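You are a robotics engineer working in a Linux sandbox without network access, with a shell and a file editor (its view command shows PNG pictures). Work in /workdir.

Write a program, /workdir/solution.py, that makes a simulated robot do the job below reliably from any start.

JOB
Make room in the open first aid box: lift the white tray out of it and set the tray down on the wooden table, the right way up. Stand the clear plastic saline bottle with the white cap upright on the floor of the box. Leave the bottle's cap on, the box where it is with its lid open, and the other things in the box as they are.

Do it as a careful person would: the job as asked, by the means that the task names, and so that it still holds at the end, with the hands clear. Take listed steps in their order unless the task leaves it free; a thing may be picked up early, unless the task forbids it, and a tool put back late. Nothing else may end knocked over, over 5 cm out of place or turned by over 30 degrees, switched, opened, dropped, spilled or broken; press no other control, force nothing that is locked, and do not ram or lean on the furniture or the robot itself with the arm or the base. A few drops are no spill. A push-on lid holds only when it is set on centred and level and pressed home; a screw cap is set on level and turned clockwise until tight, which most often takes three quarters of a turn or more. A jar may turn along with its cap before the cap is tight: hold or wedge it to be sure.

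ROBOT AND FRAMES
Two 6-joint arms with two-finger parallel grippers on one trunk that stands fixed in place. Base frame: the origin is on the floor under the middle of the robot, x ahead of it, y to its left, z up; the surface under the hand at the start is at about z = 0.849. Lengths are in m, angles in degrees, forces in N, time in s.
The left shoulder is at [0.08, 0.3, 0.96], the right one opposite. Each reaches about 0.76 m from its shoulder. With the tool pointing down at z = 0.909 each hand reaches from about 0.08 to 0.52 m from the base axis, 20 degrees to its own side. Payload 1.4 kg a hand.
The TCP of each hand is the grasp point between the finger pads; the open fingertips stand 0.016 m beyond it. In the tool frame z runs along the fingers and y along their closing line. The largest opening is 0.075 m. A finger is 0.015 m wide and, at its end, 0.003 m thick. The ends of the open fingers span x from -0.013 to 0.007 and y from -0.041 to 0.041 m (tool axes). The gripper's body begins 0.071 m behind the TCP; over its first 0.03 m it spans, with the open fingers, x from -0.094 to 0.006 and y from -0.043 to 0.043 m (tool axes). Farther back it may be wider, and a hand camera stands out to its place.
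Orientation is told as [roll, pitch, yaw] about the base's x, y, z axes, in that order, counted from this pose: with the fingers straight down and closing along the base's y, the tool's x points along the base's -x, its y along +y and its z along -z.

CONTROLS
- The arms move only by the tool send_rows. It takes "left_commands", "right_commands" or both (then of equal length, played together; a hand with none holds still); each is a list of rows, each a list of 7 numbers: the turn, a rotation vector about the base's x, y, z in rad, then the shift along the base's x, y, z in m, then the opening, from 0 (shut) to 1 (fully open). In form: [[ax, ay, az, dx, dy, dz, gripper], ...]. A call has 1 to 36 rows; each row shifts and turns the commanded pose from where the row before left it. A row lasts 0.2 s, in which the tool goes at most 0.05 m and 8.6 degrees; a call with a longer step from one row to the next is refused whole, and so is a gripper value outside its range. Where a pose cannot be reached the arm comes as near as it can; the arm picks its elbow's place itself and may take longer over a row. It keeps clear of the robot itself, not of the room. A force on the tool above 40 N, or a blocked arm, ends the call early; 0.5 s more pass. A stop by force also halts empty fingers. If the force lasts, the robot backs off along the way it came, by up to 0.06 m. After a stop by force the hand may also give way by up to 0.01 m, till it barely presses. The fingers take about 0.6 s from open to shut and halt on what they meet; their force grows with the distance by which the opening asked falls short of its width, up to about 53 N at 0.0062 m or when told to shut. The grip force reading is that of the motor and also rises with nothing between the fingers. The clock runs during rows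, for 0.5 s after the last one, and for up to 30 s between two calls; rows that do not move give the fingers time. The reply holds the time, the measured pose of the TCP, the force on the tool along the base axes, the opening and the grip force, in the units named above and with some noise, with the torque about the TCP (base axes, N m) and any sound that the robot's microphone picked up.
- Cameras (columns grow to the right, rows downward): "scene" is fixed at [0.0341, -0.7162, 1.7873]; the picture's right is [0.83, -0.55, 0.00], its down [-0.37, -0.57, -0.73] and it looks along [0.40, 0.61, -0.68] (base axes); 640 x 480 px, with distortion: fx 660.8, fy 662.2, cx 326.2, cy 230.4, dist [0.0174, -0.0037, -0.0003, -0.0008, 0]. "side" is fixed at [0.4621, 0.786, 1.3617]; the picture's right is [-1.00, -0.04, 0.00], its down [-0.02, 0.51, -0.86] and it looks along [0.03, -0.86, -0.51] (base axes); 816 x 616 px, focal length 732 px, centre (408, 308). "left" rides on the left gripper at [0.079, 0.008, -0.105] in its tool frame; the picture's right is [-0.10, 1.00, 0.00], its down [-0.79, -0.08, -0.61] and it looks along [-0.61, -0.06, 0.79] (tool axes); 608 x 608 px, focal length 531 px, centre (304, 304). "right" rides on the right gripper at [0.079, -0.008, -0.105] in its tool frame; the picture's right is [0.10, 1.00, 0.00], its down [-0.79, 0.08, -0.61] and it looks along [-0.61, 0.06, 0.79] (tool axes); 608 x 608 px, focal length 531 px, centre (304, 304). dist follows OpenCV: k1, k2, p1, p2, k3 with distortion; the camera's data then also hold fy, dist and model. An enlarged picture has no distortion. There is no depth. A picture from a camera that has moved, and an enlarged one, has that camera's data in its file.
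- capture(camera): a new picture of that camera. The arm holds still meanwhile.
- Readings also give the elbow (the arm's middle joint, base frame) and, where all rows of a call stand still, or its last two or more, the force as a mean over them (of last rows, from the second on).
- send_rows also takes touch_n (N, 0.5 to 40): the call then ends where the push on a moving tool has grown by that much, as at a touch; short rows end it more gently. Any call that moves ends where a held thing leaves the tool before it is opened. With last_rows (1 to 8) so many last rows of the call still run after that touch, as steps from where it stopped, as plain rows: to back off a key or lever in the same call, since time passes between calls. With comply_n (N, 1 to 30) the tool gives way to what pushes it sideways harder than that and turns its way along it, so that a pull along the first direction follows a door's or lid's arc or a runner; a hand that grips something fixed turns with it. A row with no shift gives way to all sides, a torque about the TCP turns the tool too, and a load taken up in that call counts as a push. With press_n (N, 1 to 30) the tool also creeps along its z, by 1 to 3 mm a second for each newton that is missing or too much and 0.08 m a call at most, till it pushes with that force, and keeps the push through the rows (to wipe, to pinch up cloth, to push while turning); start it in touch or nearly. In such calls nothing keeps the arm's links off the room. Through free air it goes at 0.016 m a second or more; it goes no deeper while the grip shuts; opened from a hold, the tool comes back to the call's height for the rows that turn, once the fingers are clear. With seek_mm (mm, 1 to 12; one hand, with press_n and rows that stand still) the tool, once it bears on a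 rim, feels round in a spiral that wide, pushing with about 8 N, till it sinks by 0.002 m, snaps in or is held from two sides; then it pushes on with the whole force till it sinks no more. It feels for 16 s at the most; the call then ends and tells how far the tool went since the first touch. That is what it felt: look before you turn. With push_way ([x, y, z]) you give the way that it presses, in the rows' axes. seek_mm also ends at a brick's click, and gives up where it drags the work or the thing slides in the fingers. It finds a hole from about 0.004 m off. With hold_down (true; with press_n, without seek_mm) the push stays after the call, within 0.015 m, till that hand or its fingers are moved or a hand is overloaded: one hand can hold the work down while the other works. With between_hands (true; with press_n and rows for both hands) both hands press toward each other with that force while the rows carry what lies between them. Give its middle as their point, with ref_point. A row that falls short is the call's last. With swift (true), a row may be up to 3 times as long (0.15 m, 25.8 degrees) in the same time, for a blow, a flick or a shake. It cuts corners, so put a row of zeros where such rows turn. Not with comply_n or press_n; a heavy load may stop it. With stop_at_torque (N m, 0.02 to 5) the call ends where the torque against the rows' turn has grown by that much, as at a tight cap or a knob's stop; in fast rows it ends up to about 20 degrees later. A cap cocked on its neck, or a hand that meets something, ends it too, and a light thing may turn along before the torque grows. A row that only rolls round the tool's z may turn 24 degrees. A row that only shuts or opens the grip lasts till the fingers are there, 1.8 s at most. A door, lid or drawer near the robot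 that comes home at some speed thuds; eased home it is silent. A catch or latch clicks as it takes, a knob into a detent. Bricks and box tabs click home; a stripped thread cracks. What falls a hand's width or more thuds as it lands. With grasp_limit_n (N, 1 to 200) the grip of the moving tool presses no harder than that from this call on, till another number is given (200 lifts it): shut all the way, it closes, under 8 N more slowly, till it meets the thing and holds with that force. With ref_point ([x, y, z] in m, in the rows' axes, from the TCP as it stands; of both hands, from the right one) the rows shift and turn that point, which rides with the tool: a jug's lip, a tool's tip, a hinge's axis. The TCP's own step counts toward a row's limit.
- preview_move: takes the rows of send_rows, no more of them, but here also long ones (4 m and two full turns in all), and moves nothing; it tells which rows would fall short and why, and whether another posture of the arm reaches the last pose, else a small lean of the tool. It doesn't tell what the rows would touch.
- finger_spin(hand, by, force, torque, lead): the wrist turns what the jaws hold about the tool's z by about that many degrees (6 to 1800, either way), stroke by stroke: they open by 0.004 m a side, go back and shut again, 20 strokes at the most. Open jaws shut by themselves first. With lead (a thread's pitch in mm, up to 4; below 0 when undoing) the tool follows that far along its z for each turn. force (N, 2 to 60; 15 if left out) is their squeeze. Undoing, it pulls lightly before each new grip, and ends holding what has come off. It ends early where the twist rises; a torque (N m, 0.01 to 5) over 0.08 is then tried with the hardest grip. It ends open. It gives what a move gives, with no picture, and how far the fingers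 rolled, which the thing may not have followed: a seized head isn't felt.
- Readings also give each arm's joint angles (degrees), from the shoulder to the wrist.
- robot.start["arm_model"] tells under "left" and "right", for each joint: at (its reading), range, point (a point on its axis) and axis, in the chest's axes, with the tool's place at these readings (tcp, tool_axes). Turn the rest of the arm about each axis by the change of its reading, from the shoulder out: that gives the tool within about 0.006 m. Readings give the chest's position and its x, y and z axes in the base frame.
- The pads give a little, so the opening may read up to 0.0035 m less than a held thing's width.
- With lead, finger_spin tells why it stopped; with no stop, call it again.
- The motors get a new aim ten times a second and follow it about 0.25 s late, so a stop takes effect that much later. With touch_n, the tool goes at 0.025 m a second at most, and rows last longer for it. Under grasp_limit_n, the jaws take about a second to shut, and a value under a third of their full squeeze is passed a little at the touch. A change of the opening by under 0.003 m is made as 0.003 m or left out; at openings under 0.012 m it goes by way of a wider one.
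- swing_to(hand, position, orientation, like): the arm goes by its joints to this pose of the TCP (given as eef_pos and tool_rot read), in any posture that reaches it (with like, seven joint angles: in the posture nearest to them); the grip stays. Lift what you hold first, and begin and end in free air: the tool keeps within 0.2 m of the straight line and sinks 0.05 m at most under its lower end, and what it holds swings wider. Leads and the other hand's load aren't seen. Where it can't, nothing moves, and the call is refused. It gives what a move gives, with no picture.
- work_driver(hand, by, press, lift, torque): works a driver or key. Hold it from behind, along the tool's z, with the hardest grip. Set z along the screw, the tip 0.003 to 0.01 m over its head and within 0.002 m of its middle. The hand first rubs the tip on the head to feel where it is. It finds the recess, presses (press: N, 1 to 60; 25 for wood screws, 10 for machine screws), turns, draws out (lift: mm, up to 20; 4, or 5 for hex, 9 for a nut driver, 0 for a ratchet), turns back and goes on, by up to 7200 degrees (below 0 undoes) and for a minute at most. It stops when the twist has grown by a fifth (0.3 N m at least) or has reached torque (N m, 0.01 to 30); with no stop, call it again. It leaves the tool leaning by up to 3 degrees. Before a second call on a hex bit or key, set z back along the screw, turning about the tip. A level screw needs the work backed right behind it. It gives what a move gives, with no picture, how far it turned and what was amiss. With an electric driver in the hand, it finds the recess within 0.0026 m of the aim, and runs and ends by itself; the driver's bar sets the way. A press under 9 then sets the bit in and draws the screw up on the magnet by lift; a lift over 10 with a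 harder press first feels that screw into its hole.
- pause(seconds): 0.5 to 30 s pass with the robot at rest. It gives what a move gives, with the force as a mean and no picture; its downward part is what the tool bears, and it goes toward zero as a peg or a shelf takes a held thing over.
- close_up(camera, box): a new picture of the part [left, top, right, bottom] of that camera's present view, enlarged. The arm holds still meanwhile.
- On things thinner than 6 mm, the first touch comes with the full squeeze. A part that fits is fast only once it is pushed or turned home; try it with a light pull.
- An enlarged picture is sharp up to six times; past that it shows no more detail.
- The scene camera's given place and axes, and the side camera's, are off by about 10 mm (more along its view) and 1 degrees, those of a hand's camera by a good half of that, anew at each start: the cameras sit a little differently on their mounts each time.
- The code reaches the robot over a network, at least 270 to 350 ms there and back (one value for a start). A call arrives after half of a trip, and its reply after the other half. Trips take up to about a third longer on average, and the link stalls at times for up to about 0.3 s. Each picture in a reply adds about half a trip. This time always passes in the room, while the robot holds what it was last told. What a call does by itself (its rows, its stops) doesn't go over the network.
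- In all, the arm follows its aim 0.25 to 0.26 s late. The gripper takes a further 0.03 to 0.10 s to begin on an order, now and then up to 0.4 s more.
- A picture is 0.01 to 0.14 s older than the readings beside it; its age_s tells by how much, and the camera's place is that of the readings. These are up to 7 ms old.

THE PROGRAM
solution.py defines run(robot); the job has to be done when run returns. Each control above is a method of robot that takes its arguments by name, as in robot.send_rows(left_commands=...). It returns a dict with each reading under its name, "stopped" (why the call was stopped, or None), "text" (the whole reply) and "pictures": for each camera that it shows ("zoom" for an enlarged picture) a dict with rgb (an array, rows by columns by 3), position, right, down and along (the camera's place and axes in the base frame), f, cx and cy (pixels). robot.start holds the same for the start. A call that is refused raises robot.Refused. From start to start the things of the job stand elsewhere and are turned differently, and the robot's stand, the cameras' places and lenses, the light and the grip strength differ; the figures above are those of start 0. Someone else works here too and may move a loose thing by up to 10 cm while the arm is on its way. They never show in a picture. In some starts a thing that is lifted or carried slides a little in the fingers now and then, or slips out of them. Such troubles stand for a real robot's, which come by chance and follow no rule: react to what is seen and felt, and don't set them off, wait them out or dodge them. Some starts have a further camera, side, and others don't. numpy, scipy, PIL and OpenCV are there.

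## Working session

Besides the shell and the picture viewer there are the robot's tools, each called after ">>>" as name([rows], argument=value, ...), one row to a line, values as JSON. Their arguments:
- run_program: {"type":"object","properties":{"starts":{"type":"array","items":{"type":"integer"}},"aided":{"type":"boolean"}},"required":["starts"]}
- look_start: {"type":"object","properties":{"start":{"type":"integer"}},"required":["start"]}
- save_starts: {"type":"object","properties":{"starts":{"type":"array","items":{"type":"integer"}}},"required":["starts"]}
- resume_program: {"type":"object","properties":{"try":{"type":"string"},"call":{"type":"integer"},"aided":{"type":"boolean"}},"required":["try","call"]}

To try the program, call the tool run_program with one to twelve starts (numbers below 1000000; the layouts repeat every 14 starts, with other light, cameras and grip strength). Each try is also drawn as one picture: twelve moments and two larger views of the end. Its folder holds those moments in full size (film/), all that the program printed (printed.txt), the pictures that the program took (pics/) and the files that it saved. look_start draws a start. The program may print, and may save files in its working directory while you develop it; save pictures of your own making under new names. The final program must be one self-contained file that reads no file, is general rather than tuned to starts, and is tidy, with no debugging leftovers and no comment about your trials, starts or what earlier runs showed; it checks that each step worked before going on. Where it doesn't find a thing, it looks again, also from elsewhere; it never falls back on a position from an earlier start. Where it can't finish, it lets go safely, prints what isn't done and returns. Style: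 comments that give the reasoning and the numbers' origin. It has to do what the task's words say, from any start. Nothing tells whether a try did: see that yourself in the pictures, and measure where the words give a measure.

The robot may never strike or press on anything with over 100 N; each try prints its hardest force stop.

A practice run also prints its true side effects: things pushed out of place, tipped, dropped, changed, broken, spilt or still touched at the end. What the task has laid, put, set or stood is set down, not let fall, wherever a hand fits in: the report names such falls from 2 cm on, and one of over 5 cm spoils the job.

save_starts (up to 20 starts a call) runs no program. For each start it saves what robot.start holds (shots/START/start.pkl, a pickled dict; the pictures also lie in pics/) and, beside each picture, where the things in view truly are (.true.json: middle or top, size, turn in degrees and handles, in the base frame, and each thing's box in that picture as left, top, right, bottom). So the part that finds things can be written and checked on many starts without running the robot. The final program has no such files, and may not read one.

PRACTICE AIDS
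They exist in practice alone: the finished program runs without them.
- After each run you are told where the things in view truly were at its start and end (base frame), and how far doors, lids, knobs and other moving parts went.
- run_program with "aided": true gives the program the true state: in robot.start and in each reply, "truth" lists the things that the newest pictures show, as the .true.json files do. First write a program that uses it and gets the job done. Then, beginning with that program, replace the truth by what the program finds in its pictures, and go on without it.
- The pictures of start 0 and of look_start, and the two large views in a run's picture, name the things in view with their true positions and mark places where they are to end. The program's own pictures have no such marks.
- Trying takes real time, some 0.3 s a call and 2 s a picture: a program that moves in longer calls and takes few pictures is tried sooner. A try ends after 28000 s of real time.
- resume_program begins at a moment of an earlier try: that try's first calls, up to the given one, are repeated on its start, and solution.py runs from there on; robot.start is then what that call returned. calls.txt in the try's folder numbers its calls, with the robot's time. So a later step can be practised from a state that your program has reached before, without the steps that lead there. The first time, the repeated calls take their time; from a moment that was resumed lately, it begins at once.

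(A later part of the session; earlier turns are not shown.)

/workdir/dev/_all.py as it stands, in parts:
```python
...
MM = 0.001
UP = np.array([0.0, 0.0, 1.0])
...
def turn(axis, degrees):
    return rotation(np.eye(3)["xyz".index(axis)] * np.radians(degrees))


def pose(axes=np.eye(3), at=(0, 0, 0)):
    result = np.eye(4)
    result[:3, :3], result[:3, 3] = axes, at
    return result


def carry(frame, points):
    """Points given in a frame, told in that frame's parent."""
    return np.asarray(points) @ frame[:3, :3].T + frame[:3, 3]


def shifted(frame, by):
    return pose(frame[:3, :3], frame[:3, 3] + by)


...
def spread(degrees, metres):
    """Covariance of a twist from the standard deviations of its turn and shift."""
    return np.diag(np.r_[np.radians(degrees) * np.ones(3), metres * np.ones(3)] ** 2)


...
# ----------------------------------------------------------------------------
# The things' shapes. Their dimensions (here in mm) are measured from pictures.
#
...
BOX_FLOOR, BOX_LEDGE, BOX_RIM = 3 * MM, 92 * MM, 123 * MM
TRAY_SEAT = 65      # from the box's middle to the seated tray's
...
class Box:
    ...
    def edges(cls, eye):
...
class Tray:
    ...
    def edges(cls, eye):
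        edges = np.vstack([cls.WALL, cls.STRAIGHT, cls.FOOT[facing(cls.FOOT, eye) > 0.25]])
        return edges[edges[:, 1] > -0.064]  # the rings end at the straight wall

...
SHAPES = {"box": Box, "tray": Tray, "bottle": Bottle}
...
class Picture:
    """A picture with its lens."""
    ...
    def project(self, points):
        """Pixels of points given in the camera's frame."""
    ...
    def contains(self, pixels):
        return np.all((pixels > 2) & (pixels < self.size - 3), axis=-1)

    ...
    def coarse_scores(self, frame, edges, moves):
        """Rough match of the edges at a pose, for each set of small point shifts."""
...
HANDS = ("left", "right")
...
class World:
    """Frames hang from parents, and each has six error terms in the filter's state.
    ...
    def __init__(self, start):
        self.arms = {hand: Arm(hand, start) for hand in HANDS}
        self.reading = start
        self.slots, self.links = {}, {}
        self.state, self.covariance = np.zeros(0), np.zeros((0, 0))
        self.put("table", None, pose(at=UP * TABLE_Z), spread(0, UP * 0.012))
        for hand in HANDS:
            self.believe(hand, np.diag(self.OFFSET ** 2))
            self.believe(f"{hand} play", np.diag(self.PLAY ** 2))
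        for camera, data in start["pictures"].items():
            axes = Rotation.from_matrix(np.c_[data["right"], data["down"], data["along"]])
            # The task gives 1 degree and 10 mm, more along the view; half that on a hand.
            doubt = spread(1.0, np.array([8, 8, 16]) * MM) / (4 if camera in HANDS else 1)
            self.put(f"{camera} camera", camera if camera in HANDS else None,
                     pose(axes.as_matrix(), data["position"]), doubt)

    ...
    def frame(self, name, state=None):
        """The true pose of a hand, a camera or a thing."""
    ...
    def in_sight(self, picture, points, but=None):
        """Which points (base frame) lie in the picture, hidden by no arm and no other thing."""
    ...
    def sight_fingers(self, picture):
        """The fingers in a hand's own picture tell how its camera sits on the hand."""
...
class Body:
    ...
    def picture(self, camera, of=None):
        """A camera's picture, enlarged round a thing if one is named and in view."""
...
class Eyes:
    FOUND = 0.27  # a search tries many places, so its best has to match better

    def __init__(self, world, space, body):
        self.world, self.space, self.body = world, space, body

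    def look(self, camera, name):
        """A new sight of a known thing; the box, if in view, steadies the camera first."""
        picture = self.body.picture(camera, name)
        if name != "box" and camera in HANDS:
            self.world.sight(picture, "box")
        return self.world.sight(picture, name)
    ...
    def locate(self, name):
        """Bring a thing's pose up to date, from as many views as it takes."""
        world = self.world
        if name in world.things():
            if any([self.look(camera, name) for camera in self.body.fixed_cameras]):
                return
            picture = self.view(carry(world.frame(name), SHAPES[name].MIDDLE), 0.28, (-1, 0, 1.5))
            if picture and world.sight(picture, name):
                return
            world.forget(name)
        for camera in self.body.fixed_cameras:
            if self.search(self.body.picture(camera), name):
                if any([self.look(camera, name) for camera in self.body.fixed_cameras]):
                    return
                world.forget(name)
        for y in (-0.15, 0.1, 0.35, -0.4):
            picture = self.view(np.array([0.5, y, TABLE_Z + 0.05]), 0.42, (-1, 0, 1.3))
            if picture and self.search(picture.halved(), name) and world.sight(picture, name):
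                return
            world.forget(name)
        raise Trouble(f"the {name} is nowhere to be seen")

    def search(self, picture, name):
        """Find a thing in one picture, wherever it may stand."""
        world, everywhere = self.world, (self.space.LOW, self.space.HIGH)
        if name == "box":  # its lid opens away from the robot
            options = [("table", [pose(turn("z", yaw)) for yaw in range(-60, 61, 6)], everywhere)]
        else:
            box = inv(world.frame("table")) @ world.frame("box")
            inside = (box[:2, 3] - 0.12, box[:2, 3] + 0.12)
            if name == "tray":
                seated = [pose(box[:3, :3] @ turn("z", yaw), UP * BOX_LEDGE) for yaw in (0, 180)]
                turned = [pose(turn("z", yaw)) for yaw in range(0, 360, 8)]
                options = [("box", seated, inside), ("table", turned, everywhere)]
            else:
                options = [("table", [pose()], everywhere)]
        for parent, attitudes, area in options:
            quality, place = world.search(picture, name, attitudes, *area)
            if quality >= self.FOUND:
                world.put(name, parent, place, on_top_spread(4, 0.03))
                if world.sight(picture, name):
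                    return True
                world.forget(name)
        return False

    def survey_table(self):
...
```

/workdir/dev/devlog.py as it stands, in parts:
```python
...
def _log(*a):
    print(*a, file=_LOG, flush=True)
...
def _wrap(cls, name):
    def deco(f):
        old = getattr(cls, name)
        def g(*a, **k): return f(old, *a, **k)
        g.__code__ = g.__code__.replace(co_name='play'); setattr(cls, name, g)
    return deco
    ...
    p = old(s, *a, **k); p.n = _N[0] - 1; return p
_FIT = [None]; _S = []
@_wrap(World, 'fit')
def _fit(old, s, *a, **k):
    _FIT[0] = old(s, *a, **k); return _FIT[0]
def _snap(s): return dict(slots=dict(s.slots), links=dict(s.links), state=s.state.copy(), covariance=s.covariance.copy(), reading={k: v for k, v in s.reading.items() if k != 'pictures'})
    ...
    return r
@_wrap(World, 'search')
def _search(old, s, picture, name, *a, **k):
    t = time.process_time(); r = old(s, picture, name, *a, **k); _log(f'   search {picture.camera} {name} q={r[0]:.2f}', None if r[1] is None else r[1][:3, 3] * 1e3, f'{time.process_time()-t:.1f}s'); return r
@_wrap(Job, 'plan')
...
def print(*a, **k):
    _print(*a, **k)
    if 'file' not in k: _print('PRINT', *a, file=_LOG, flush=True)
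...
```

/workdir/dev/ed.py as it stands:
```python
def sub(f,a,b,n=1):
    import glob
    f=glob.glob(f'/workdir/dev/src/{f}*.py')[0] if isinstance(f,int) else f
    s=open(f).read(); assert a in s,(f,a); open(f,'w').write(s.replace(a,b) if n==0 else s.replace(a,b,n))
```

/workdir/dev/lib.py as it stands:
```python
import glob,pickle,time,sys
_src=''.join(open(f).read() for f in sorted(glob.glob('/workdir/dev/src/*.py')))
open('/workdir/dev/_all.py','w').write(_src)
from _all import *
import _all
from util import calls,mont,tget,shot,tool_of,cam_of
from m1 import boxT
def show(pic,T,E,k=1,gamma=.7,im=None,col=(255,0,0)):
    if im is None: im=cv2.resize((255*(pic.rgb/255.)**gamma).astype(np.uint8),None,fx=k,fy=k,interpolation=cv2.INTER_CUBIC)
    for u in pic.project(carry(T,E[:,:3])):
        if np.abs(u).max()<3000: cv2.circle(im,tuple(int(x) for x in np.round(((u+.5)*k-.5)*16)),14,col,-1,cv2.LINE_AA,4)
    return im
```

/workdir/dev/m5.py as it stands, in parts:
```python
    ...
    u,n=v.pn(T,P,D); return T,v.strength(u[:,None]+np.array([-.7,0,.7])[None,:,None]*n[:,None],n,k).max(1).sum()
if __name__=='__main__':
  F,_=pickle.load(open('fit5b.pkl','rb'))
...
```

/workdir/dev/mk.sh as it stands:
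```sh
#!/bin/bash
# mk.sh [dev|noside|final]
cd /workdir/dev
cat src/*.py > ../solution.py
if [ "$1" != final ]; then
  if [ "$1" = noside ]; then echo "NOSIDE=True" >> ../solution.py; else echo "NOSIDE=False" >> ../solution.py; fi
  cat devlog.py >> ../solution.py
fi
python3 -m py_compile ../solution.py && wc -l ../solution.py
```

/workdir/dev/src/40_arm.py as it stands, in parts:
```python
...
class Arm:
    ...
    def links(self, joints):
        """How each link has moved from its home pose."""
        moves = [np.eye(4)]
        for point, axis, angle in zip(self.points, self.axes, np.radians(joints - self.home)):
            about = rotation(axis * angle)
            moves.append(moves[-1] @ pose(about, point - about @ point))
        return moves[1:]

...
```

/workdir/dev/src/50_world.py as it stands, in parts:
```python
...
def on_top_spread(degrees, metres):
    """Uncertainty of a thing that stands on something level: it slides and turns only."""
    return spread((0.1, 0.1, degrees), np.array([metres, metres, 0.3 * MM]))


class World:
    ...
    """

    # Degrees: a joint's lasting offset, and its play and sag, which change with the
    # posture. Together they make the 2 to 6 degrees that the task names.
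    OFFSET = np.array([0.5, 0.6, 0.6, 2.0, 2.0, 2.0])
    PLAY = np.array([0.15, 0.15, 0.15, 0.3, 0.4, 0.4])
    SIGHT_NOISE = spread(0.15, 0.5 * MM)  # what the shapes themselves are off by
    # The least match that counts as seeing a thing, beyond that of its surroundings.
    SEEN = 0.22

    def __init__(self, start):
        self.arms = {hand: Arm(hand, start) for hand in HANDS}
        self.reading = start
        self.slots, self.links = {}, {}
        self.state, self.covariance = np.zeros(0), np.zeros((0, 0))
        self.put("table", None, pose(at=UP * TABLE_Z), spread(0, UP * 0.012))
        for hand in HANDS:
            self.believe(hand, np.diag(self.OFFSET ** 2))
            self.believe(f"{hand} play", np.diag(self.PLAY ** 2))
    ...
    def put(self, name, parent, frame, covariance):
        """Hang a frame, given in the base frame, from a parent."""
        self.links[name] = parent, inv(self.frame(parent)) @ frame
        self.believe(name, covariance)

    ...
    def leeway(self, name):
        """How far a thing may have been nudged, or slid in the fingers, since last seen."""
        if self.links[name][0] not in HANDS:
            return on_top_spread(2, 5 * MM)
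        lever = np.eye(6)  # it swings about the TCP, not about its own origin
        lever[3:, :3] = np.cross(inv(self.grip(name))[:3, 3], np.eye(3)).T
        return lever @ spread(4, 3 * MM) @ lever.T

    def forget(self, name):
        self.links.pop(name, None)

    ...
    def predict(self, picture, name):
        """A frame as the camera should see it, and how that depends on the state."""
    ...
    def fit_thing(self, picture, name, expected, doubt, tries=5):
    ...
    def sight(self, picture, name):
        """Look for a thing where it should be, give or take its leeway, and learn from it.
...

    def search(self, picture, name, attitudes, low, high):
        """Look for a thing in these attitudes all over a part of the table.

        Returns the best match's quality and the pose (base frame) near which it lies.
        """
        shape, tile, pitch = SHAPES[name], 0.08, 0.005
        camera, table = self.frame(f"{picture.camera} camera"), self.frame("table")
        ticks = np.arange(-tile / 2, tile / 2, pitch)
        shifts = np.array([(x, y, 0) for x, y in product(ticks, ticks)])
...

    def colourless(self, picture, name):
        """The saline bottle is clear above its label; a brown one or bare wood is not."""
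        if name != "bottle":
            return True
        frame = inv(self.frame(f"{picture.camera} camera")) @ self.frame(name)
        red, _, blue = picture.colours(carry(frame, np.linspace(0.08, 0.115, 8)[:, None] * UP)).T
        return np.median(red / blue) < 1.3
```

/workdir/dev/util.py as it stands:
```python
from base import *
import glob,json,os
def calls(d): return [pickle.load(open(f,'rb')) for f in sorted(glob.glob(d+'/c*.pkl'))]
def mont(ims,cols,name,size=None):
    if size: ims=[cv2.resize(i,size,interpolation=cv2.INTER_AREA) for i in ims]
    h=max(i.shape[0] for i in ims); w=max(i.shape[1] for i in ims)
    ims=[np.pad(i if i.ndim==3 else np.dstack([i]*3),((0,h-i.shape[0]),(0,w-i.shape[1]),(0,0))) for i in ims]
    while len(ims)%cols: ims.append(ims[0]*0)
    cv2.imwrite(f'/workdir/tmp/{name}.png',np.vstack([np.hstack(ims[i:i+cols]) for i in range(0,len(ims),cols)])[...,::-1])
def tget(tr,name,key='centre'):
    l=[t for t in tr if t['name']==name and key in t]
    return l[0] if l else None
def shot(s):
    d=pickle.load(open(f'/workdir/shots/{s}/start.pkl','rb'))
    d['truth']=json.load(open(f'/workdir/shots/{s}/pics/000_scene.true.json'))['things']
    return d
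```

```bash
cd /workdir; cat runs/005_start0/log.txt | cut -c1-190; cat > dev/sv.py <<'E'
# sv.py run ids... : draw sights (before = blue, after = red)
from lib import *
def load(d):
    d=glob.glob(f'/workdir/runs/{d}')[0]; return d,pickle.load(open(d+'/sights.pkl','rb')),pickle.load(open(d+'/c000.pkl','rb'))[2]
def world_at(st,snap):
    w=World(st); w.slots=dict(snap['slots']); w.links=dict(snap['links']); w.state=snap['state'].copy(); w.covariance=snap['covariance'].copy(); w.reading=snap['reading']; return w
def pic_of(d,n):
    name,kw,r=pickle.load(open(f'{d}/c{n:03d}.pkl','rb')); return Picture(kw['camera'],list(r['pictures'].values())[0])
if __name__=='__main__':
    d,S,st=load(sys.argv[1]); ims=[]
    for i in sys.argv[2:]:
        if i[0]=='c': ims.append(pic_of(d,int(i[1:])).rgb); continue
        n,cam,name,r,b,a,q=S[int(i)]; pic=pic_of(d,n); im=None
        for snap,col in ((b,(0,80,255)),(a,(255,0,0))):
            w=world_at(st,snap); F=inv(w.frame(cam+' camera'))@w.frame(name); E=SHAPES[name].edges(inv(F)[:3,3]); E=E[w.in_sight(pic,carry(w.frame(name),E[:,:3]),name)]
            im=show(pic,F,E,im=im,col=col,gamma=.9)
        cv2.putText(im,f'{i} {cam} {name} {r} {q or 0:.2f}',(5,20),0,.6,(0,255,0),2); ims.append(im)
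    mont(ims,min(3,len(ims)) if len(ims)!=4 else 2,'a')
E
```

```text
[1] send_rows straight left n=4 t=2.4 F=[-0.9, -1.7, -1.9] gap=0.075 gf=0.0 
     miss [-0.1 -0.   0.1 -0.5  0.3  0.1] q [ -0.   6. 112.  62.  90.  -0.] lead [-0.1 -0.3 -0.6  0.4 -0.1 -0.2] at [307.  301.  919.1]
[2] send_rows straight left n=8 t=4.9 F=[1.0, -0.1, -1.3] gap=0.075 gf=0.1 
     miss [ 0.  -0.1 -0.1 -0.5 -0.4  1.6] q [ -0. -13. 102.  71.  90.  -1.] lead [-0.2 -0.3 -0.4  0.2 -0.3 -0.2] at [ 306.9  300.3 1040.6]
[3] send_rows withdraw left n=10 t=7.7 F=[0.5, 1.3, 2.8] gap=0.075 gf=0.1 
     miss [-0.1 -0.2  0.3 -1.4  0.6 -0.4] q [ -0. -50. 120.  55.  90.   0.] lead [ 0.2  0.   0.3 -0.5  0.1  0.1] at [ 257.9  300.6 1095.7]
[4] send_rows straight right n=4 t=9.4 F=[0.5, -0.4, -2.2] gap=0.075 gf=0.1 
     miss [ 0.   0.2 -0.2 -0.3 -0.4 -1.4] q [-1. 26. 87. 67. 90. -0.] lead [-0.1 -0.6 -0.6  0.5 -0.2 -0.3] at [ 399.2 -303.9  917.6]
[5] send_rows straight right n=9 t=12.0 F=[6.7, -0.6, 2.8] gap=0.075 gf=0.1 
     miss [ 0.2  0.2  0.2 -2.   0.2  1.3] q [-1.  7. 83. 70. 89. -1.] lead [-0.1 -0.5 -0.4  0.   0.  -0.1] at [ 397.5 -303.3 1040.3]
[6] send_rows withdraw right n=10 t=14.9 F=[0.4, -1.4, 2.4] gap=0.075 gf=0.0 
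     miss [-0.1 -0.   0.1 -1.3  0.4  0.4] q [  0. -50. 120.  55.  90.  -0.] lead [ 0.  -0.3  0.7 -0.7  0.2  0.2] at [ 257.9 -299.6 1096.5]
[7] capture locate<step scene
   search scene box q=0.48 [590. 235. 849.] 4.1s
   sight#0 scene box@table True q=0.48 rel [  0.9   0.2   2.6 -17.6  20.8  22.8] now [583.1 239.9 853.4] yaw 2.3 tilt 0.0 0.1s
[8] close_up look<locate scene
   sight#1 scene box@table True q=0.47 rel [ 0.2  0.1  0.4 -1.1 -0.7  1.3] now [582.5 236.8 852.8] yaw 2.8 tilt 0.0 0.4s
[9] close_up look<locate side
   sight#2 side box@table True q=0.42 rel [ -0.3   0.6  -0.4 -18.7   9.9  -4. ] now [577.1 244.6 848.6] yaw 3.1 tilt 0.0 0.6s
[10] capture locate<step scene
   search scene tray q=0.24 [572.1 309.6 940.6] 1.6s
   search scene tray q=0.26 [625.  290.  848.6] 6.3s
[11] capture locate<step side
   search side tray q=0.44 [572.1 309.6 940.6] 1.7s
   sight#3 side tray@box True q=0.44 rel [-0.1  0.   0.   1.  -3.  -0.4] now [573.3 307.2 940.1] yaw 3.1 tilt 0.0 0.2s
[12] close_up look<locate scene
   sight#4 scene tray@box True q=0.41 rel [0.1 0.1 0.1 0.  2.5 0.4] now [573.5 307.9 940.6] yaw 3.2 tilt 0.0 0.5s
[13] close_up look<locate side
   sight#5 side tray@box True q=0.48 rel [ 0.1 -0.1 -0.   0.1 -1.  -0.4] now [573.4 307.5 940.9] yaw 3.2 tilt 0.1 0.6s
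[14] capture locate<step scene
   search scene bottle q=0.55 [570.  -25.  848.7] 1.2s
   sight#6 scene bottle@table True q=0.55 rel [-0.  -0.  -0.1  2.   0.6  0.3] now [571.7 -23.9 848.9] yaw -0.1 tilt 0.0 0.2s
[15] close_up look<locate scene
   sight#7 scene bottle@table True q=0.59 rel [-0.2 -0.1 -0.1 -0.6 -1.3  1.2] now [570.1 -22.9 849.5] yaw -0.2 tilt 0.1 0.4s
[16] close_up look<locate side
   sight#8 side bottle@table True q=0.53 rel [ 0.1 -0.1  0.6  1.6  1.2 -0.9] now [569.7 -23.4 849.2] yaw 0.4 tilt 0.1 0.6s
   route [0. 0.] [0. 0.] 0.0s
[17] send_rows travel left n=28 t=45.2 F=[-9.4, 4.1, -6.1] gap=0.075 gf=0.2 
     miss [-0.   0.1  0.1 -1.2 -0.9  1.1] q [ 17.  31.  49.  82. 112. -98.] lead [ 0.1  0.4 -0.2 -0.   0.2 -0.5] at [ 528.6  262.4 1084.2]
[18] capture view<survey_table left
   sight#9 left box@table True q=0.55 rel [ 0.8 -1.8 -0.7  1.9 -4.7  5.8] now [566.7 237.8 847.6] yaw 2.9 tilt 0.1 0.6s
   route [0. 0.] [0. 0.] 0.0s
[19] send_rows travel left n=8 t=48.9 F=[5.6, 0.4, 2.6] gap=0.075 gf=0.0 
     miss [ 0.   1.1 -0.2 -2.9 -0.3 -5.7] q [  -1.   27.   57.   84.  112. -103.] lead [-0.2 -0.1 -1.2  0.8  0.2 -0.3] at [ 487.9  413.  1077.6]
[20] capture view<survey_table left
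   sight#10 left box@table True q=0.37 rel [ 0.6 -0.3  0.3  2.3  7.9 -1.1] now [562.5 241.9 850.4] yaw 2.9 tilt 0.1 0.4s
   route [0. 0.] [0. 0.] 0.0s
[21] send_rows travel left n=15 t=53.8 F=[4.1, -3.4, 2.7] gap=0.075 gf=0.0 
     miss [ 0.1  0.   0.4  0.  -0.1 -2.3] q [  43.   23.   62.   76.  111. -102.] lead [ 0.1 -0.6  0.2 -0.2 -0.2 -0.2] at [ 449.1   69.  1079.6]
[22] capture view<survey_table left
   sight#11 left box@table True q=0.34 rel [-0.4 -0.1 -0.3 -0.9 -5.6 -1. ] now [559.1 242.  852.1] yaw 2.8 tilt 0.1 0.5s
[23] capture glance_at_table<survey_table scene
[24] capture glance_at_table<survey_table side
PLAN tray places=2828 ('left', 44, 'table', array([ 505., -155.,    0.]), -60, 0.06) 0.2s errors [-0.7 -0.5  0.   2.7 -1.5  0.3] [-0. -0. -0. -0. -0. -0.]
[25] send_rows fingers<pick<step<run left n=4 t=58.3 F=[-0.7, 2.3, -1.9] gap=0.0285 gf=0.0 
   route [0. 0.] [0. 0.] 0.0s
[26] send_rows travel left n=33 t=65.7 F=[3.1, -0.8, 1.1] gap=0.0285 gf=0.1 
     miss [ 0.   0.6 -0.3 -1.  -0.6 -2.7] q [ 4. 11. 90. 36. 95.  5.] lead [-0.2 -0.8  0.5 -0.8 -0.1  0.4] at [ 514.   277.6 1025.1]
[27] capture look<pick left
   sight#12 left box@table True q=0.55 rel [-0.4  0.5  0.1 -0.   1.9  3.1] now [559.  244.4 855.2] yaw 2.9 tilt 0.1 0.5s
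   sight#13 left tray@box True q=0.28 rel [-0.5  0.5 -0.3 -3.1  0.8  1. ] now [553.5 310.  949.7] yaw 3.0 tilt 0.2 0.2s
[28] send_rows straight left n=5 t=68.9 F=[4.0, -0.3, 1.6] gap=0.0285 gf=0.1 
     miss [-0.2 -0.1  0.2  0.4  0.3  2.3] q [ 3. 10. 96. 30. 94.  5.] lead [-0.1 -0.7  0.9 -1.1 -0.2  0.1] at [ 513.5  282.6 1005.5]
[29] capture look<pick left
   sight#14 left box@table True q=0.56 rel [ 0.1  0.  -0.1  0.   0.1 -0.3] now [557.9 245.3 857.1] yaw 3.0 tilt 0.1 0.4s
   sight#15 left tray@box True q=0.32 rel [-0.  -0.  -0.1  0.1  0.5 -0.4] now [553.5 310.4 949. ] yaw 3.0 tilt 0.2 0.2s
[30] send_rows straight left n=3 t=71.5 F=[4.5, -0.9, 2.6] gap=0.0285 gf=0.0 
     miss [-0.  -0.  -0.  -0.3 -0.1 -2.7] q [ 3. 10. 97. 29. 94.  5.] lead [-0.2 -0.6  0.3 -0.5 -0.2 -0.2] at [512.7 282.6 999.9]
[31] send_rows straight left n=3 t=72.9 F=[-0.1, 0.2, -1.6] gap=0.0285 gf=0.2 
     miss [-0.   0.1 -0.1 -0.6  0.5 -2. ] q [ 3. 10. 97. 29. 94.  4.] lead [-0.1 -0.5 -1.   0.8 -0.  -0. ] at [ 512.4  283.2 1000.6]
[32] send_rows straight left n=6 t=75.0 F=[0.0, 0.6, 1.4] gap=0.0285 gf=0.0 
     miss [-0.1  0.3 -0.1 -1.5 -0.2 -1. ] q [  3.  11. 103.  23.  94.   5.] lead [ 0.1  0.5  0.4 -0.6  0.4  0.2] at [511.6 282.5 971.6]
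[33] send_rows straight left n=3 t=76.4 F=[-3.5, 0.5, -0.4] gap=0.0285 gf=0.1 
     miss [ 0.1  0.2  0.2 -0.7 -0.1 -1.3] q [  3.  11. 103.  23.  95.   5.] lead [ 0.1  0.5 -0.1 -0.7  0.1  0. ] at [512.3 282.7 971.3]
[34] capture look<pick left
   sight#16 left box@table True q=0.52 rel [ 0.1  0.1 -0.  -0.4  0.5 -0.8] now [557.9 245.8 856.6] yaw 3.0 tilt 0.1 0.4s
   sight#17 left tray@box True q=0.38 rel [  0.1  -0.3  -1.8 -11.5   1.2  -0.3] now [541.6 310.8 948.6] yaw 1.1 tilt 0.0 0.1s
PRINT Traceback (most recent call last):
  File "solution.py", line 1474, in run
    try: _run(_Robot(robot))
         ~~~~^^^^^^^^^^^^^^^
  File "solution.py", line 1398, in run
    if job.step():
       ~~~~~~~~^^
  File "solution.py", line 1388, in step
    self.pick(plan[0], name, plan[1])
    ~~~~~~~~~^^^^^^^^^^^^^^^^^^^^^^^^
  File "solution.py", line 1318, in pick
    raise Trouble(f"the {name} is not where it was")
<run_path>.Trouble: the tray is not where it was

PRINT calls 35 real 76s cpu 24s
```

```bash
cd /workdir/dev; export OMP_NUM_THREADS=1 OPENBLAS_NUM_THREADS=1; python3 sv.py 005_start0 9 10 11 13 15 17
```

```text
(no output)
```

View /workdir/tmp/a.png

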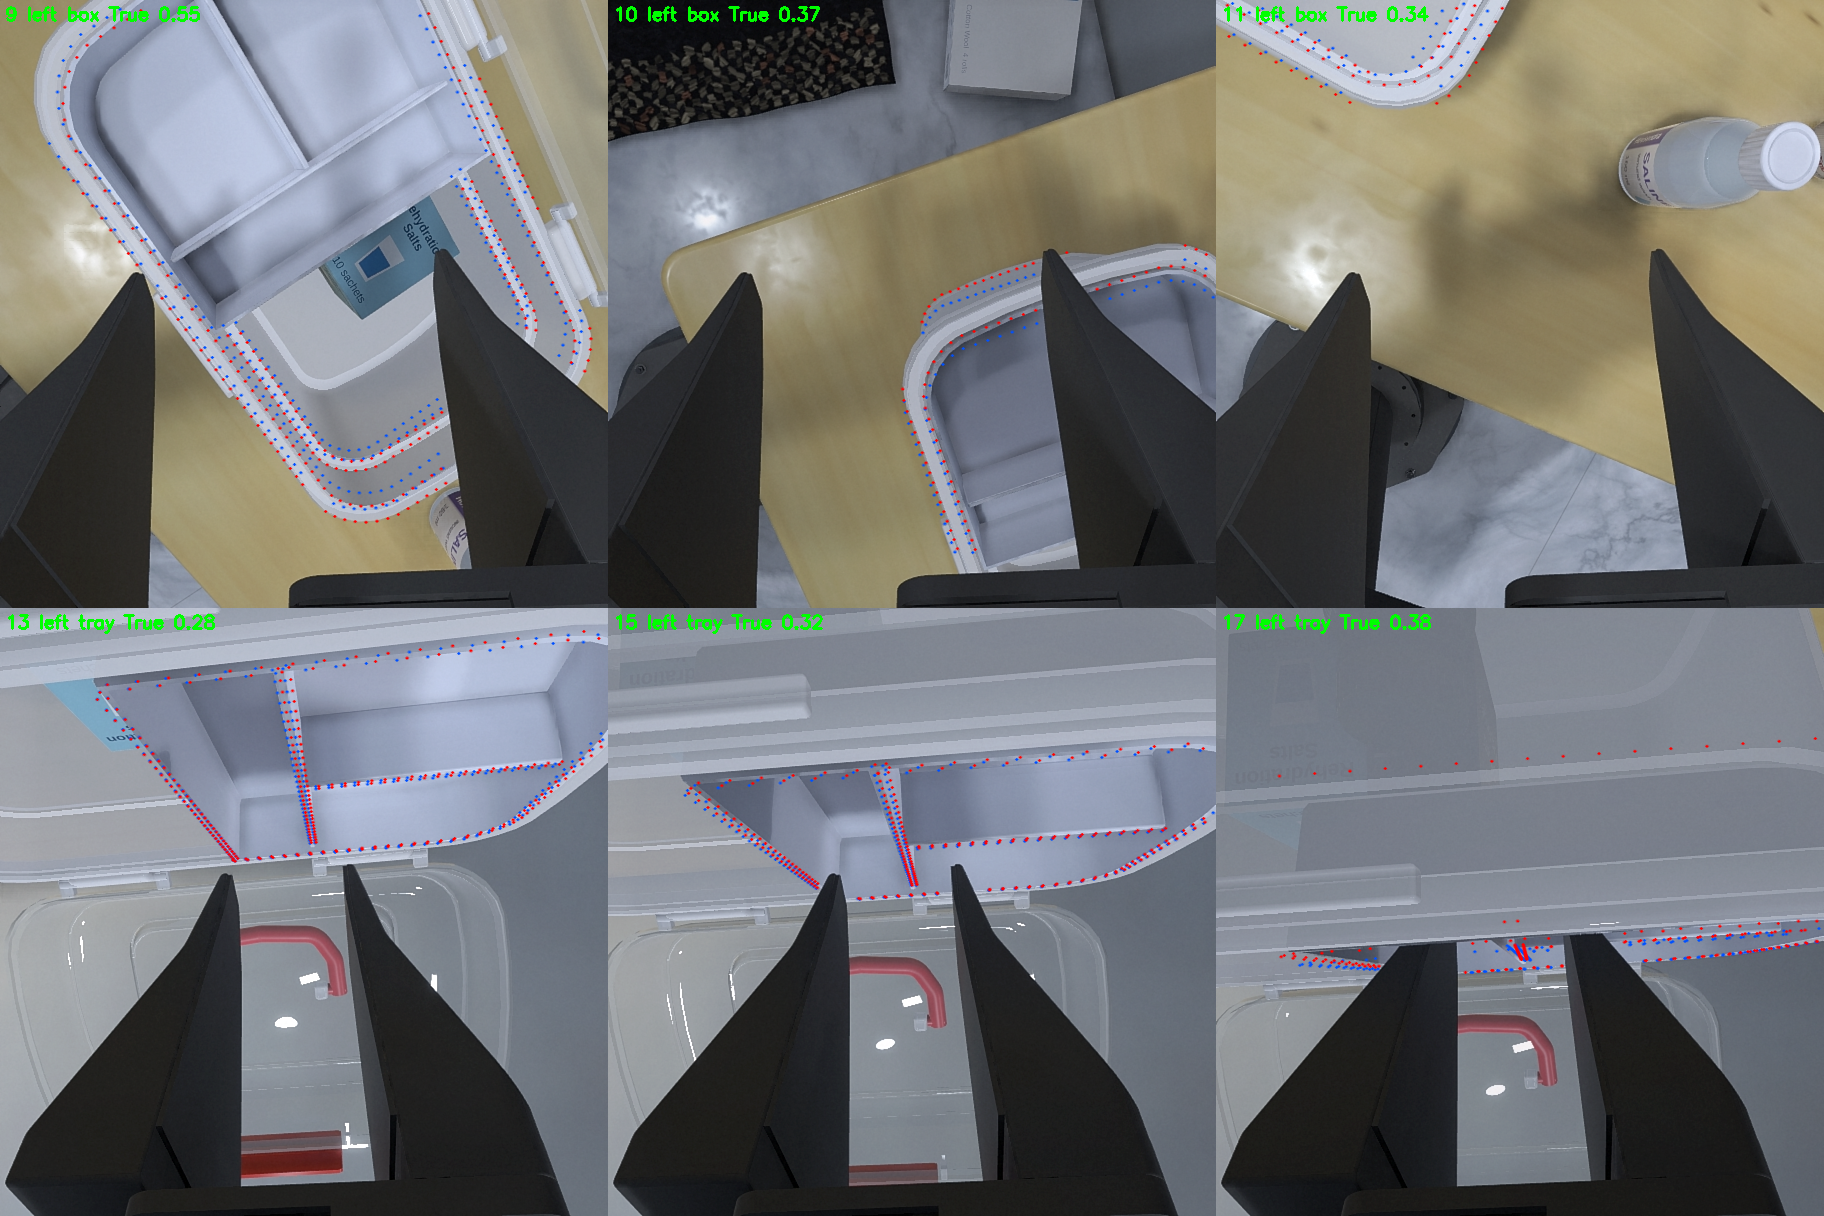

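```bash
cd /workdir/dev; export OMP_NUM_THREADS=1 OPENBLAS_NUM_THREADS=1; cat > st.py <<'E'
from sv import *
np.set_printoptions(precision=1,suppress=True,linewidth=200)
d,S,st=load(sys.argv[1]); k=np.r_[[57.3]*3,[1e3]*3]
for i,(n,cam,name,r,b,a,q) in enumerate(S):
    if cam in HANDS or i==0:
        w=world_at(st,a); sd=np.sqrt(np.diag(w.covariance)); h=cam if cam in HANDS else 'left'; c=w.slots[h+' camera']
        print(i,cam,name,'mount',w.state[c]*k,'sd',(sd[c]*k)[3:],'off',w.state[w.slots[h]],'play',w.state[w.slots[h+' play']],'box',w.frame('box')[:3,3]*1e3)
E
python3 st.py 005_start0; cat fing.py; cat > t5.py <<'E'
from lib import *
np.set_printoptions(precision=1,suppress=True,linewidth=200); k=np.r_[[57.3]*3,[1e3]*3]; A=[]
for s in range(34):
    d=shot(s); w=World(d)
    for h in HANDS:
        w.sight_fingers(Picture(h,d['pictures'][h])); A.append(w.state[w.slots[h+' camera']]*k)
A=np.array(A); print(A[:4]); print(A[::2].mean(0),A[1::2].mean(0),A.std(0))
E
python3 t5.py
```

```text
0 scene box mount [-0.2  0.2 -0.2  3.1 -4.1  4.7] sd [0.9 0.8 0.6] off [-0.  0. -0. -0. -0.  0.] play [-0.  0. -0. -0. -0. -0.] box [583.1 239.9 853.4]
9 left box mount [-0.3  0.2 -0.2  3.2 -4.2  4.7] sd [0.9 0.7 0.6] off [-0.3  0.3  0.1  1.1 -1.1  0.6] play [-0.  0.  0.  0. -0.  0.] box [566.7 237.8 847.6]
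10 left box mount [-0.3  0.3 -0.2  2.9 -4.2  4.7] sd [0.9 0.7 0.6] off [-0.6 -0.2  0.1  1.9 -1.5  0.2] play [ 0.  -0.  -0.   0.1 -0.4 -0. ] box [562.5 241.9 850.4]
11 left box mount [-0.3  0.3 -0.2  2.7 -4.2  4.7] sd [0.9 0.7 0.6] off [-0.6 -0.5  0.   2.6 -1.4  0.3] play [-0.1 -0.   0.   0.1 -0.   0. ] box [559.1 242.  852.1]
12 left box mount [-0.6  0.4 -0.2  2.3 -5.3  4.5] sd [0.8 0.6 0.5] off [-0.5 -0.8  0.3  2.5 -0.9  0.3] play [ 0.1  0.   0.1 -0.  -0.1 -0.1] box [559.  244.4 855.2]
13 left tray mount [-0.9  0.5 -0.1  1.9 -5.9  4.6] sd [0.8 0.6 0.5] off [-0.4 -0.9  0.2  2.6 -0.5  0.4] play [ 0.1  0.1  0.1 -0.2  0.  -0.2] box [557.7 245.4 857.4]
14 left box mount [-0.9  0.5 -0.1  1.9 -5.9  4.6] sd [0.8 0.6 0.5] off [-0.4 -0.9  0.2  2.6 -0.5  0.4] play [ 0.1  0.1  0.1 -0.2  0.  -0.1] box [557.9 245.3 857.1]
15 left tray mount [-0.9  0.5 -0.1  1.7 -5.9  4.6] sd [0.8 0.6 0.5] off [-0.4 -0.8  0.2  2.6 -0.4  0.4] play [ 0.2  0.1  0.  -0.2  0.1 -0. ] box [557.8 245.8 856.7]
16 left box mount [-0.9  0.5 -0.1  1.8 -5.9  4.6] sd [0.8 0.6 0.5] off [-0.4 -0.8  0.2  2.6 -0.5  0.4] play [ 0.1  0.   0.  -0.2 -0.   0. ] box [557.9 245.8 856.6]
17 left tray mount [-0.9  0.5 -0.1  1.7 -5.8  4.6] sd [0.8 0.6 0.5] off [-0.4 -0.8  0.2  2.7 -0.5  0.4] play [ 0.1  0.   0.  -0.1 -0.   0. ] box [557.8 245.8 856.5]
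from bundle import *
pts=dict(D=(16,26,-50),C=(15,25,-37),B=(7.5,7,-3),A=(4.5,2.5,16),T=(4.5,0,16),E=(-5,0,16),F=(-30,1,-10),G=(-80,4,-36))
par={k+a:v/1000 for k,p in pts.items() for a,v in zip('xyz',p)}
N=dict(DC=6,CB=24,BA=12,AT=2,TE=6,EF=14,FG=14)
def shape(p,eye,gap):
    out=[];m=[]
    for s in (1,-1):
        for (a,b),n in N.items():
            P,Q=[np.array([p[k+'x'],s*(p[k+'y']+gap/2),p[k+'z']]) for k in (a,b)]
            t=(np.arange(n)[:,None]+.5)/n; d=(Q-P)/norm(Q-P)*-s
            out.append(np.c_[P+(Q-P)*t,np.tile(d,(n,1)),np.ones(n)]); m+=[a not in 'TEF' or gap>.03]*n
    return np.vstack(out),np.array(m)
G=[]
for s in range(34):
    d=shot(s)
    for h in ('left','right'):
        T0=inv(cam_of(d['pictures'][h]))@tool_of(d,h)
        g=dict(T=T0,T0=T0,Sinv=inv(spread(.5,.004)),obs=[(Picture(h,d['pictures'][h],d),.075)],n=(s,h))
        if s in (0,5):
            for n,k,r in calls(f'../runs/003_start{s}'):
                if n=='send_rows': gap=r[h+'_finger_gap']
                if n=='capture' and k['camera']==h: g['obs']+=[(Picture(h,r['pictures'][h],d),gap)]*3
        G.append(g)
bundle(G,shape,par,[],[15,15,10,10,6,6])
keys=[k for k in par if k not in('Ty','Ey')]
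bundle(G,shape,par,keys,[10,10,8,8,6,6,4,4,4,3,3,3,2,2,2,2,1.5,1.5,1.5,1,1,1],damp=2e7)
print({k:tuple(float(round(par[k+a]*1e3,1)) for a in 'xyz') for k in pts})
X=np.array([untwist(g['T0']@inv(g['T'])) for g in G])*[57.3,57.3,57.3,1e3,1e3,1e3]
print(X.mean(0),X.std(0),X[10:12],np.abs(X).max(0))
print(np.round([g['obs'][0][0].matches(g['T'],(E:=shape(par,0,.075)[0])[g['obs'][0][0].contains(g['obs'][0][0].project(carry(g['T'],E[:,:3])))]).mean() for g in G],2))
mont([show(G[i]['obs'][j][0],G[i]['T'],shape(par,0,G[i]['obs'][j][1])[0]) for i,j in ((0,7),(11,13),(7,0))],3,'a')
[[-0.2  0.2 -0.2  3.1 -4.1  4.7]
 [-0.5 -0.2  0.  -2.9 -0.9  2.3]
 [ 0.1  0.1  0.1 -0.9  2.7  5.7]
 [-0.1 -0.1  0.2 -2.2  0.9 -7.6]]
[ 0.   0.1  0.  -0.3 -0.1  0.9] [-0.  -0.1 -0.  -0.2 -0.7 -1. ] [0.2 0.2 0.3 2.9 3.1 7.6]
```

```bash
cd /workdir/dev; python3 - <<'E'
from ed import sub
sub(50,'''        if self.links[name][0] not in HANDS:
            return on_top_spread(2, 5 * MM)
''','''        parent = self.links[name][0]
        if (name, parent) == ("tray", "box"):  # it can only slide along the ledge
            return spread(0.2, np.array([0.4, 5, 0.3]) * MM)
        if parent not in HANDS:
            return on_top_spread(2, 5 * MM)
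''')
sub(80,'''        world, everywhere = self.world, (self.space.LOW, self.space.HIGH)
        if name == "box":  # its lid opens away from the robot
            options = [("table", [pose(turn("z", yaw)) for yaw in range(-60, 61, 6)], everywhere)]
        else:
            box = inv(world.frame("table")) @ world.frame("box")
            inside = (box[:2, 3] - 0.12, box[:2, 3] + 0.12)
            if name == "tray":
                seated = [pose(box[:3, :3] @ turn("z", yaw), UP * BOX_LEDGE) for yaw in (0, 180)]
                turned = [pose(turn("z", yaw)) for yaw in range(0, 360, 8)]
                options = [("box", seated, inside), ("table", turned, everywhere)]
            else:
                options = [("table", [pose()], everywhere)]
        for parent, attitudes, area in options:
            quality, place = world.search(picture, name, attitudes, *area)
            if quality >= self.FOUND:
                world.put(name, parent, place, on_top_spread(4, 0.03))
                if world.sight(picture, name):
                    return True
                world.forget(name)
        return False
''','''        world = self.world
        if name == "tray":
            seats = [pose(turn("z", yaw)) @ pose(at=(0, y * MM, BOX_LEDGE))
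                     for yaw in (0, 180) for y in np.linspace(-TRAY_SEAT, TRAY_SEAT, 11)]
            if world.adopt(picture, name, "box", [world.frame("box") @ seat for seat in seats]):
                return True
        # The box's lid opens away from the robot.
        yaws = {"box": range(-60, 61, 6), "tray": range(0, 360, 8), "bottle": [0]}[name]
        guesses = world.guesses(picture, name, [pose(turn("z", yaw)) for yaw in yaws],
                                self.space.LOW, self.space.HIGH)
        return world.adopt(picture, name, "table", guesses)
''')
sub(80,'''    FOUND = 0.27  # a search tries many places, so its best has to match better

''','')
sub(80,'''            if self.search(self.body.picture(camera), name):''','''            if self.search(self.body.picture(camera, "box" if name == "tray" else None), name):''')
s=open('src/50_world.py').read()
a=s.index('    def search(self'); b=s.index('    def colourless')
s=s[:a]+'''    def guesses(self, picture, name, attitudes, low, high):
        """Where on a part of the table a thing may be, in one of these attitudes."""
        shape, tile, pitch = SHAPES[name], 0.08, 0.005
        camera, table = self.frame(f"{picture.camera} camera"), self.frame("table")
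        ticks = np.arange(-tile / 2, tile / 2, pitch)
        shifts = np.array([(x, y, 0) for x, y in product(ticks, ticks)])
        moves, found = (shifts @ camera[:3, :3])[:, None], []
        tiles = (np.arange(a + tile / 2, b + tile / 2, tile) for a, b in zip(low, high))
        for x, y in product(*tiles):
            best = (0, None)
            for attitude in attitudes:
                place = table @ shifted(attitude, (x, y, 0))
                frame = inv(camera) @ place
                if picture.contains(picture.project(carry(frame, shape.MIDDLE) + moves)).any():
                    edges = shape.edges(inv(frame)[:3, 3])
                    scores = picture.coarse_scores(frame, edges[::len(edges) // 130 + 1], moves)
                    if scores.max() > best[0]:
                        best = scores.max(), shifted(place, shifts[scores.argmax()])
            if best[0]:
                found.append(best)
        return [place for _, place in sorted(found, key=lambda guess: -guess[0])[:12]]

    def adopt(self, picture, name, parent, guesses):
        """Put a thing at the guess that fits best, if that one fits well."""
        def quality(guess):
            self.put(name, parent, guess, 0)
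            expected, slopes = self.predict(picture, name)
            edges = SHAPES[name].edges(inv(expected)[:3, 3])
            # A mostly hidden outline would match the rim of whatever hides it.
            if (self.in_sight(picture, carry(guess, edges[:, :3]), name).mean() < 0.5
                    or not self.colourless(picture, name)):
                return 0
            doubt = slopes @ self.covariance @ slopes.T + self.SIGHT_NOISE + self.leeway(name)
            return (self.fit_thing(picture, name, expected, doubt, 2) or [0])[0]

        qualities = [quality(guess) for guess in guesses]
        if max(qualities, default=0) >= self.FOUND:
            self.put(name, parent, guesses[np.argmax(qualities)], 9 * self.leeway(name))
            if self.sight(picture, name):
                return True
        self.forget(name)
        return False

'''+s[b:]
s=s.replace('''    SEEN = 0.22
''','''    SEEN = 0.22
    FOUND = 0.27  # a search tries many places, so its best has to match better
''')
open('src/50_world.py','w').write(s)
sub('devlog.py',"""@_wrap(World, 'search')
def _search(old, s, picture, name, *a, **k):
    t = time.process_time(); r = old(s, picture, name, *a, **k); _log(f'   search {picture.camera} {name} q={r[0]:.2f}', None if r[1] is None else r[1][:3, 3] * 1e3, f'{time.process_time()-t:.1f}s'); return r""","""@_wrap(World, 'adopt')
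def _adopt(old, s, picture, name, *a, **k):
    t = time.process_time(); del _Q[:]; r = old(s, picture, name, *a, **k); _log(f'   adopt {picture.camera} {name} {r}', [round(float(q), 2) for q in sorted(_Q)[::-1][:6]], f'{time.process_time()-t:.1f}s'); return r""")
sub('devlog.py',"_FIT[0] = old(s, *a, **k); return _FIT[0]","_FIT[0] = old(s, *a, **k); _Q.append(_FIT[0][0] if _FIT[0] else 0); return _FIT[0]")
sub('devlog.py',"_FIT = [None];","_FIT = [None]; _Q = [];")
E
./mk.sh dev
```

```text
1475 ../solution.py
```

>>> run_program(starts=[0], aided=true)

```text
start 0: the program ran to its end; ended at 263 s after 142 calls; force stops 0; side effects: none; picture: runs/006_start0/film.png
truly, at the start (base frame, m): white tray middle [0.567, 0.308, 0.957], turned -87.0 degrees; wooden table top [0.73, -0.15, 0.849], turned -87.0 degrees; clear saline bottle middle [0.564, -0.026, 0.918], turned -137.0 degrees; first aid box top [0.57, 0.243, 0.852], turned -87.0 degrees; green balm jar middle [0.536, 0.256, 0.877], turned -67.0 degrees; balm jar lid middle [0.536, 0.256, 0.899], turned -67.0 degrees; first aid box middle [0.573, 0.243, 0.912], turned -87.0 degrees; dark green carton middle [0.597, 0.266, 0.883], turned -86.0 degrees; white tape cover middle [0.644, -0.135, 0.863], turned -67.0 degrees; tape spool middle [0.644, -0.135, 0.863], turned -67.0 degrees; light blue carton middle [0.595, 0.222, 0.885], turned -86.0 degrees; gauze packet middle [0.727, -0.249, 0.854]; clear saline bottle cap middle [0.564, -0.026, 0.982], turned -137.0 degrees; bandage roll middle [0.739, -0.156, 0.862]; short bandage roll middle [0.783, -0.121, 0.862]; white tape cover middle [0.776, -0.08, 0.863], turned -137.0 degrees
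truly, at the end (base frame, m): white tray middle [0.515, -0.157, 0.865], turned -150.0 degrees; wooden table top [0.73, -0.15, 0.849], turned -87.0 degrees; clear saline bottle middle [0.549, 0.318, 0.921], turned -100.0 degrees; first aid box top [0.57, 0.243, 0.852], turned -87.0 degrees; clear saline bottle cap middle [0.549, 0.318, 0.985], turned -100.0 degrees; balm jar lid middle [0.536, 0.256, 0.899], turned -67.0 degrees; green balm jar middle [0.536, 0.256, 0.877], turned -67.0 degrees; first aid box middle [0.573, 0.244, 0.912], turned -87.0 degrees; dark green carton middle [0.597, 0.266, 0.883], turned -86.0 degrees; light blue carton middle [0.595, 0.222, 0.885], turned -86.0 degrees
truly, parts that move: red carrying handle turns from 0 (shut) to 90 (open) degrees: 0 at the start, 0 to 0.2 on the way, 0.2 at the end; first aid box lid turns from 0 (shut) to 115 (open) degrees: 115 at the start, 115 to 115 on the way, 115 at the end; red latch turns from 0 (shut) to 80 (open) degrees: -20 at the start, -20 to -20 on the way, -20 at the end
touch stopped in row 2 (left hand): the force on the tool changed by as much as was asked; the commanded pose now lies on the row's line, as far along as the tool got [-0.1  0.8  4.4]
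touch stopped in row 5 (left hand): the force on the tool changed by as much as was asked; the commanded pose now lies on the row's line, as far along as the tool got [-7.3 -0.9 -1.5]
calls 143 real 291s cpu 45s
```

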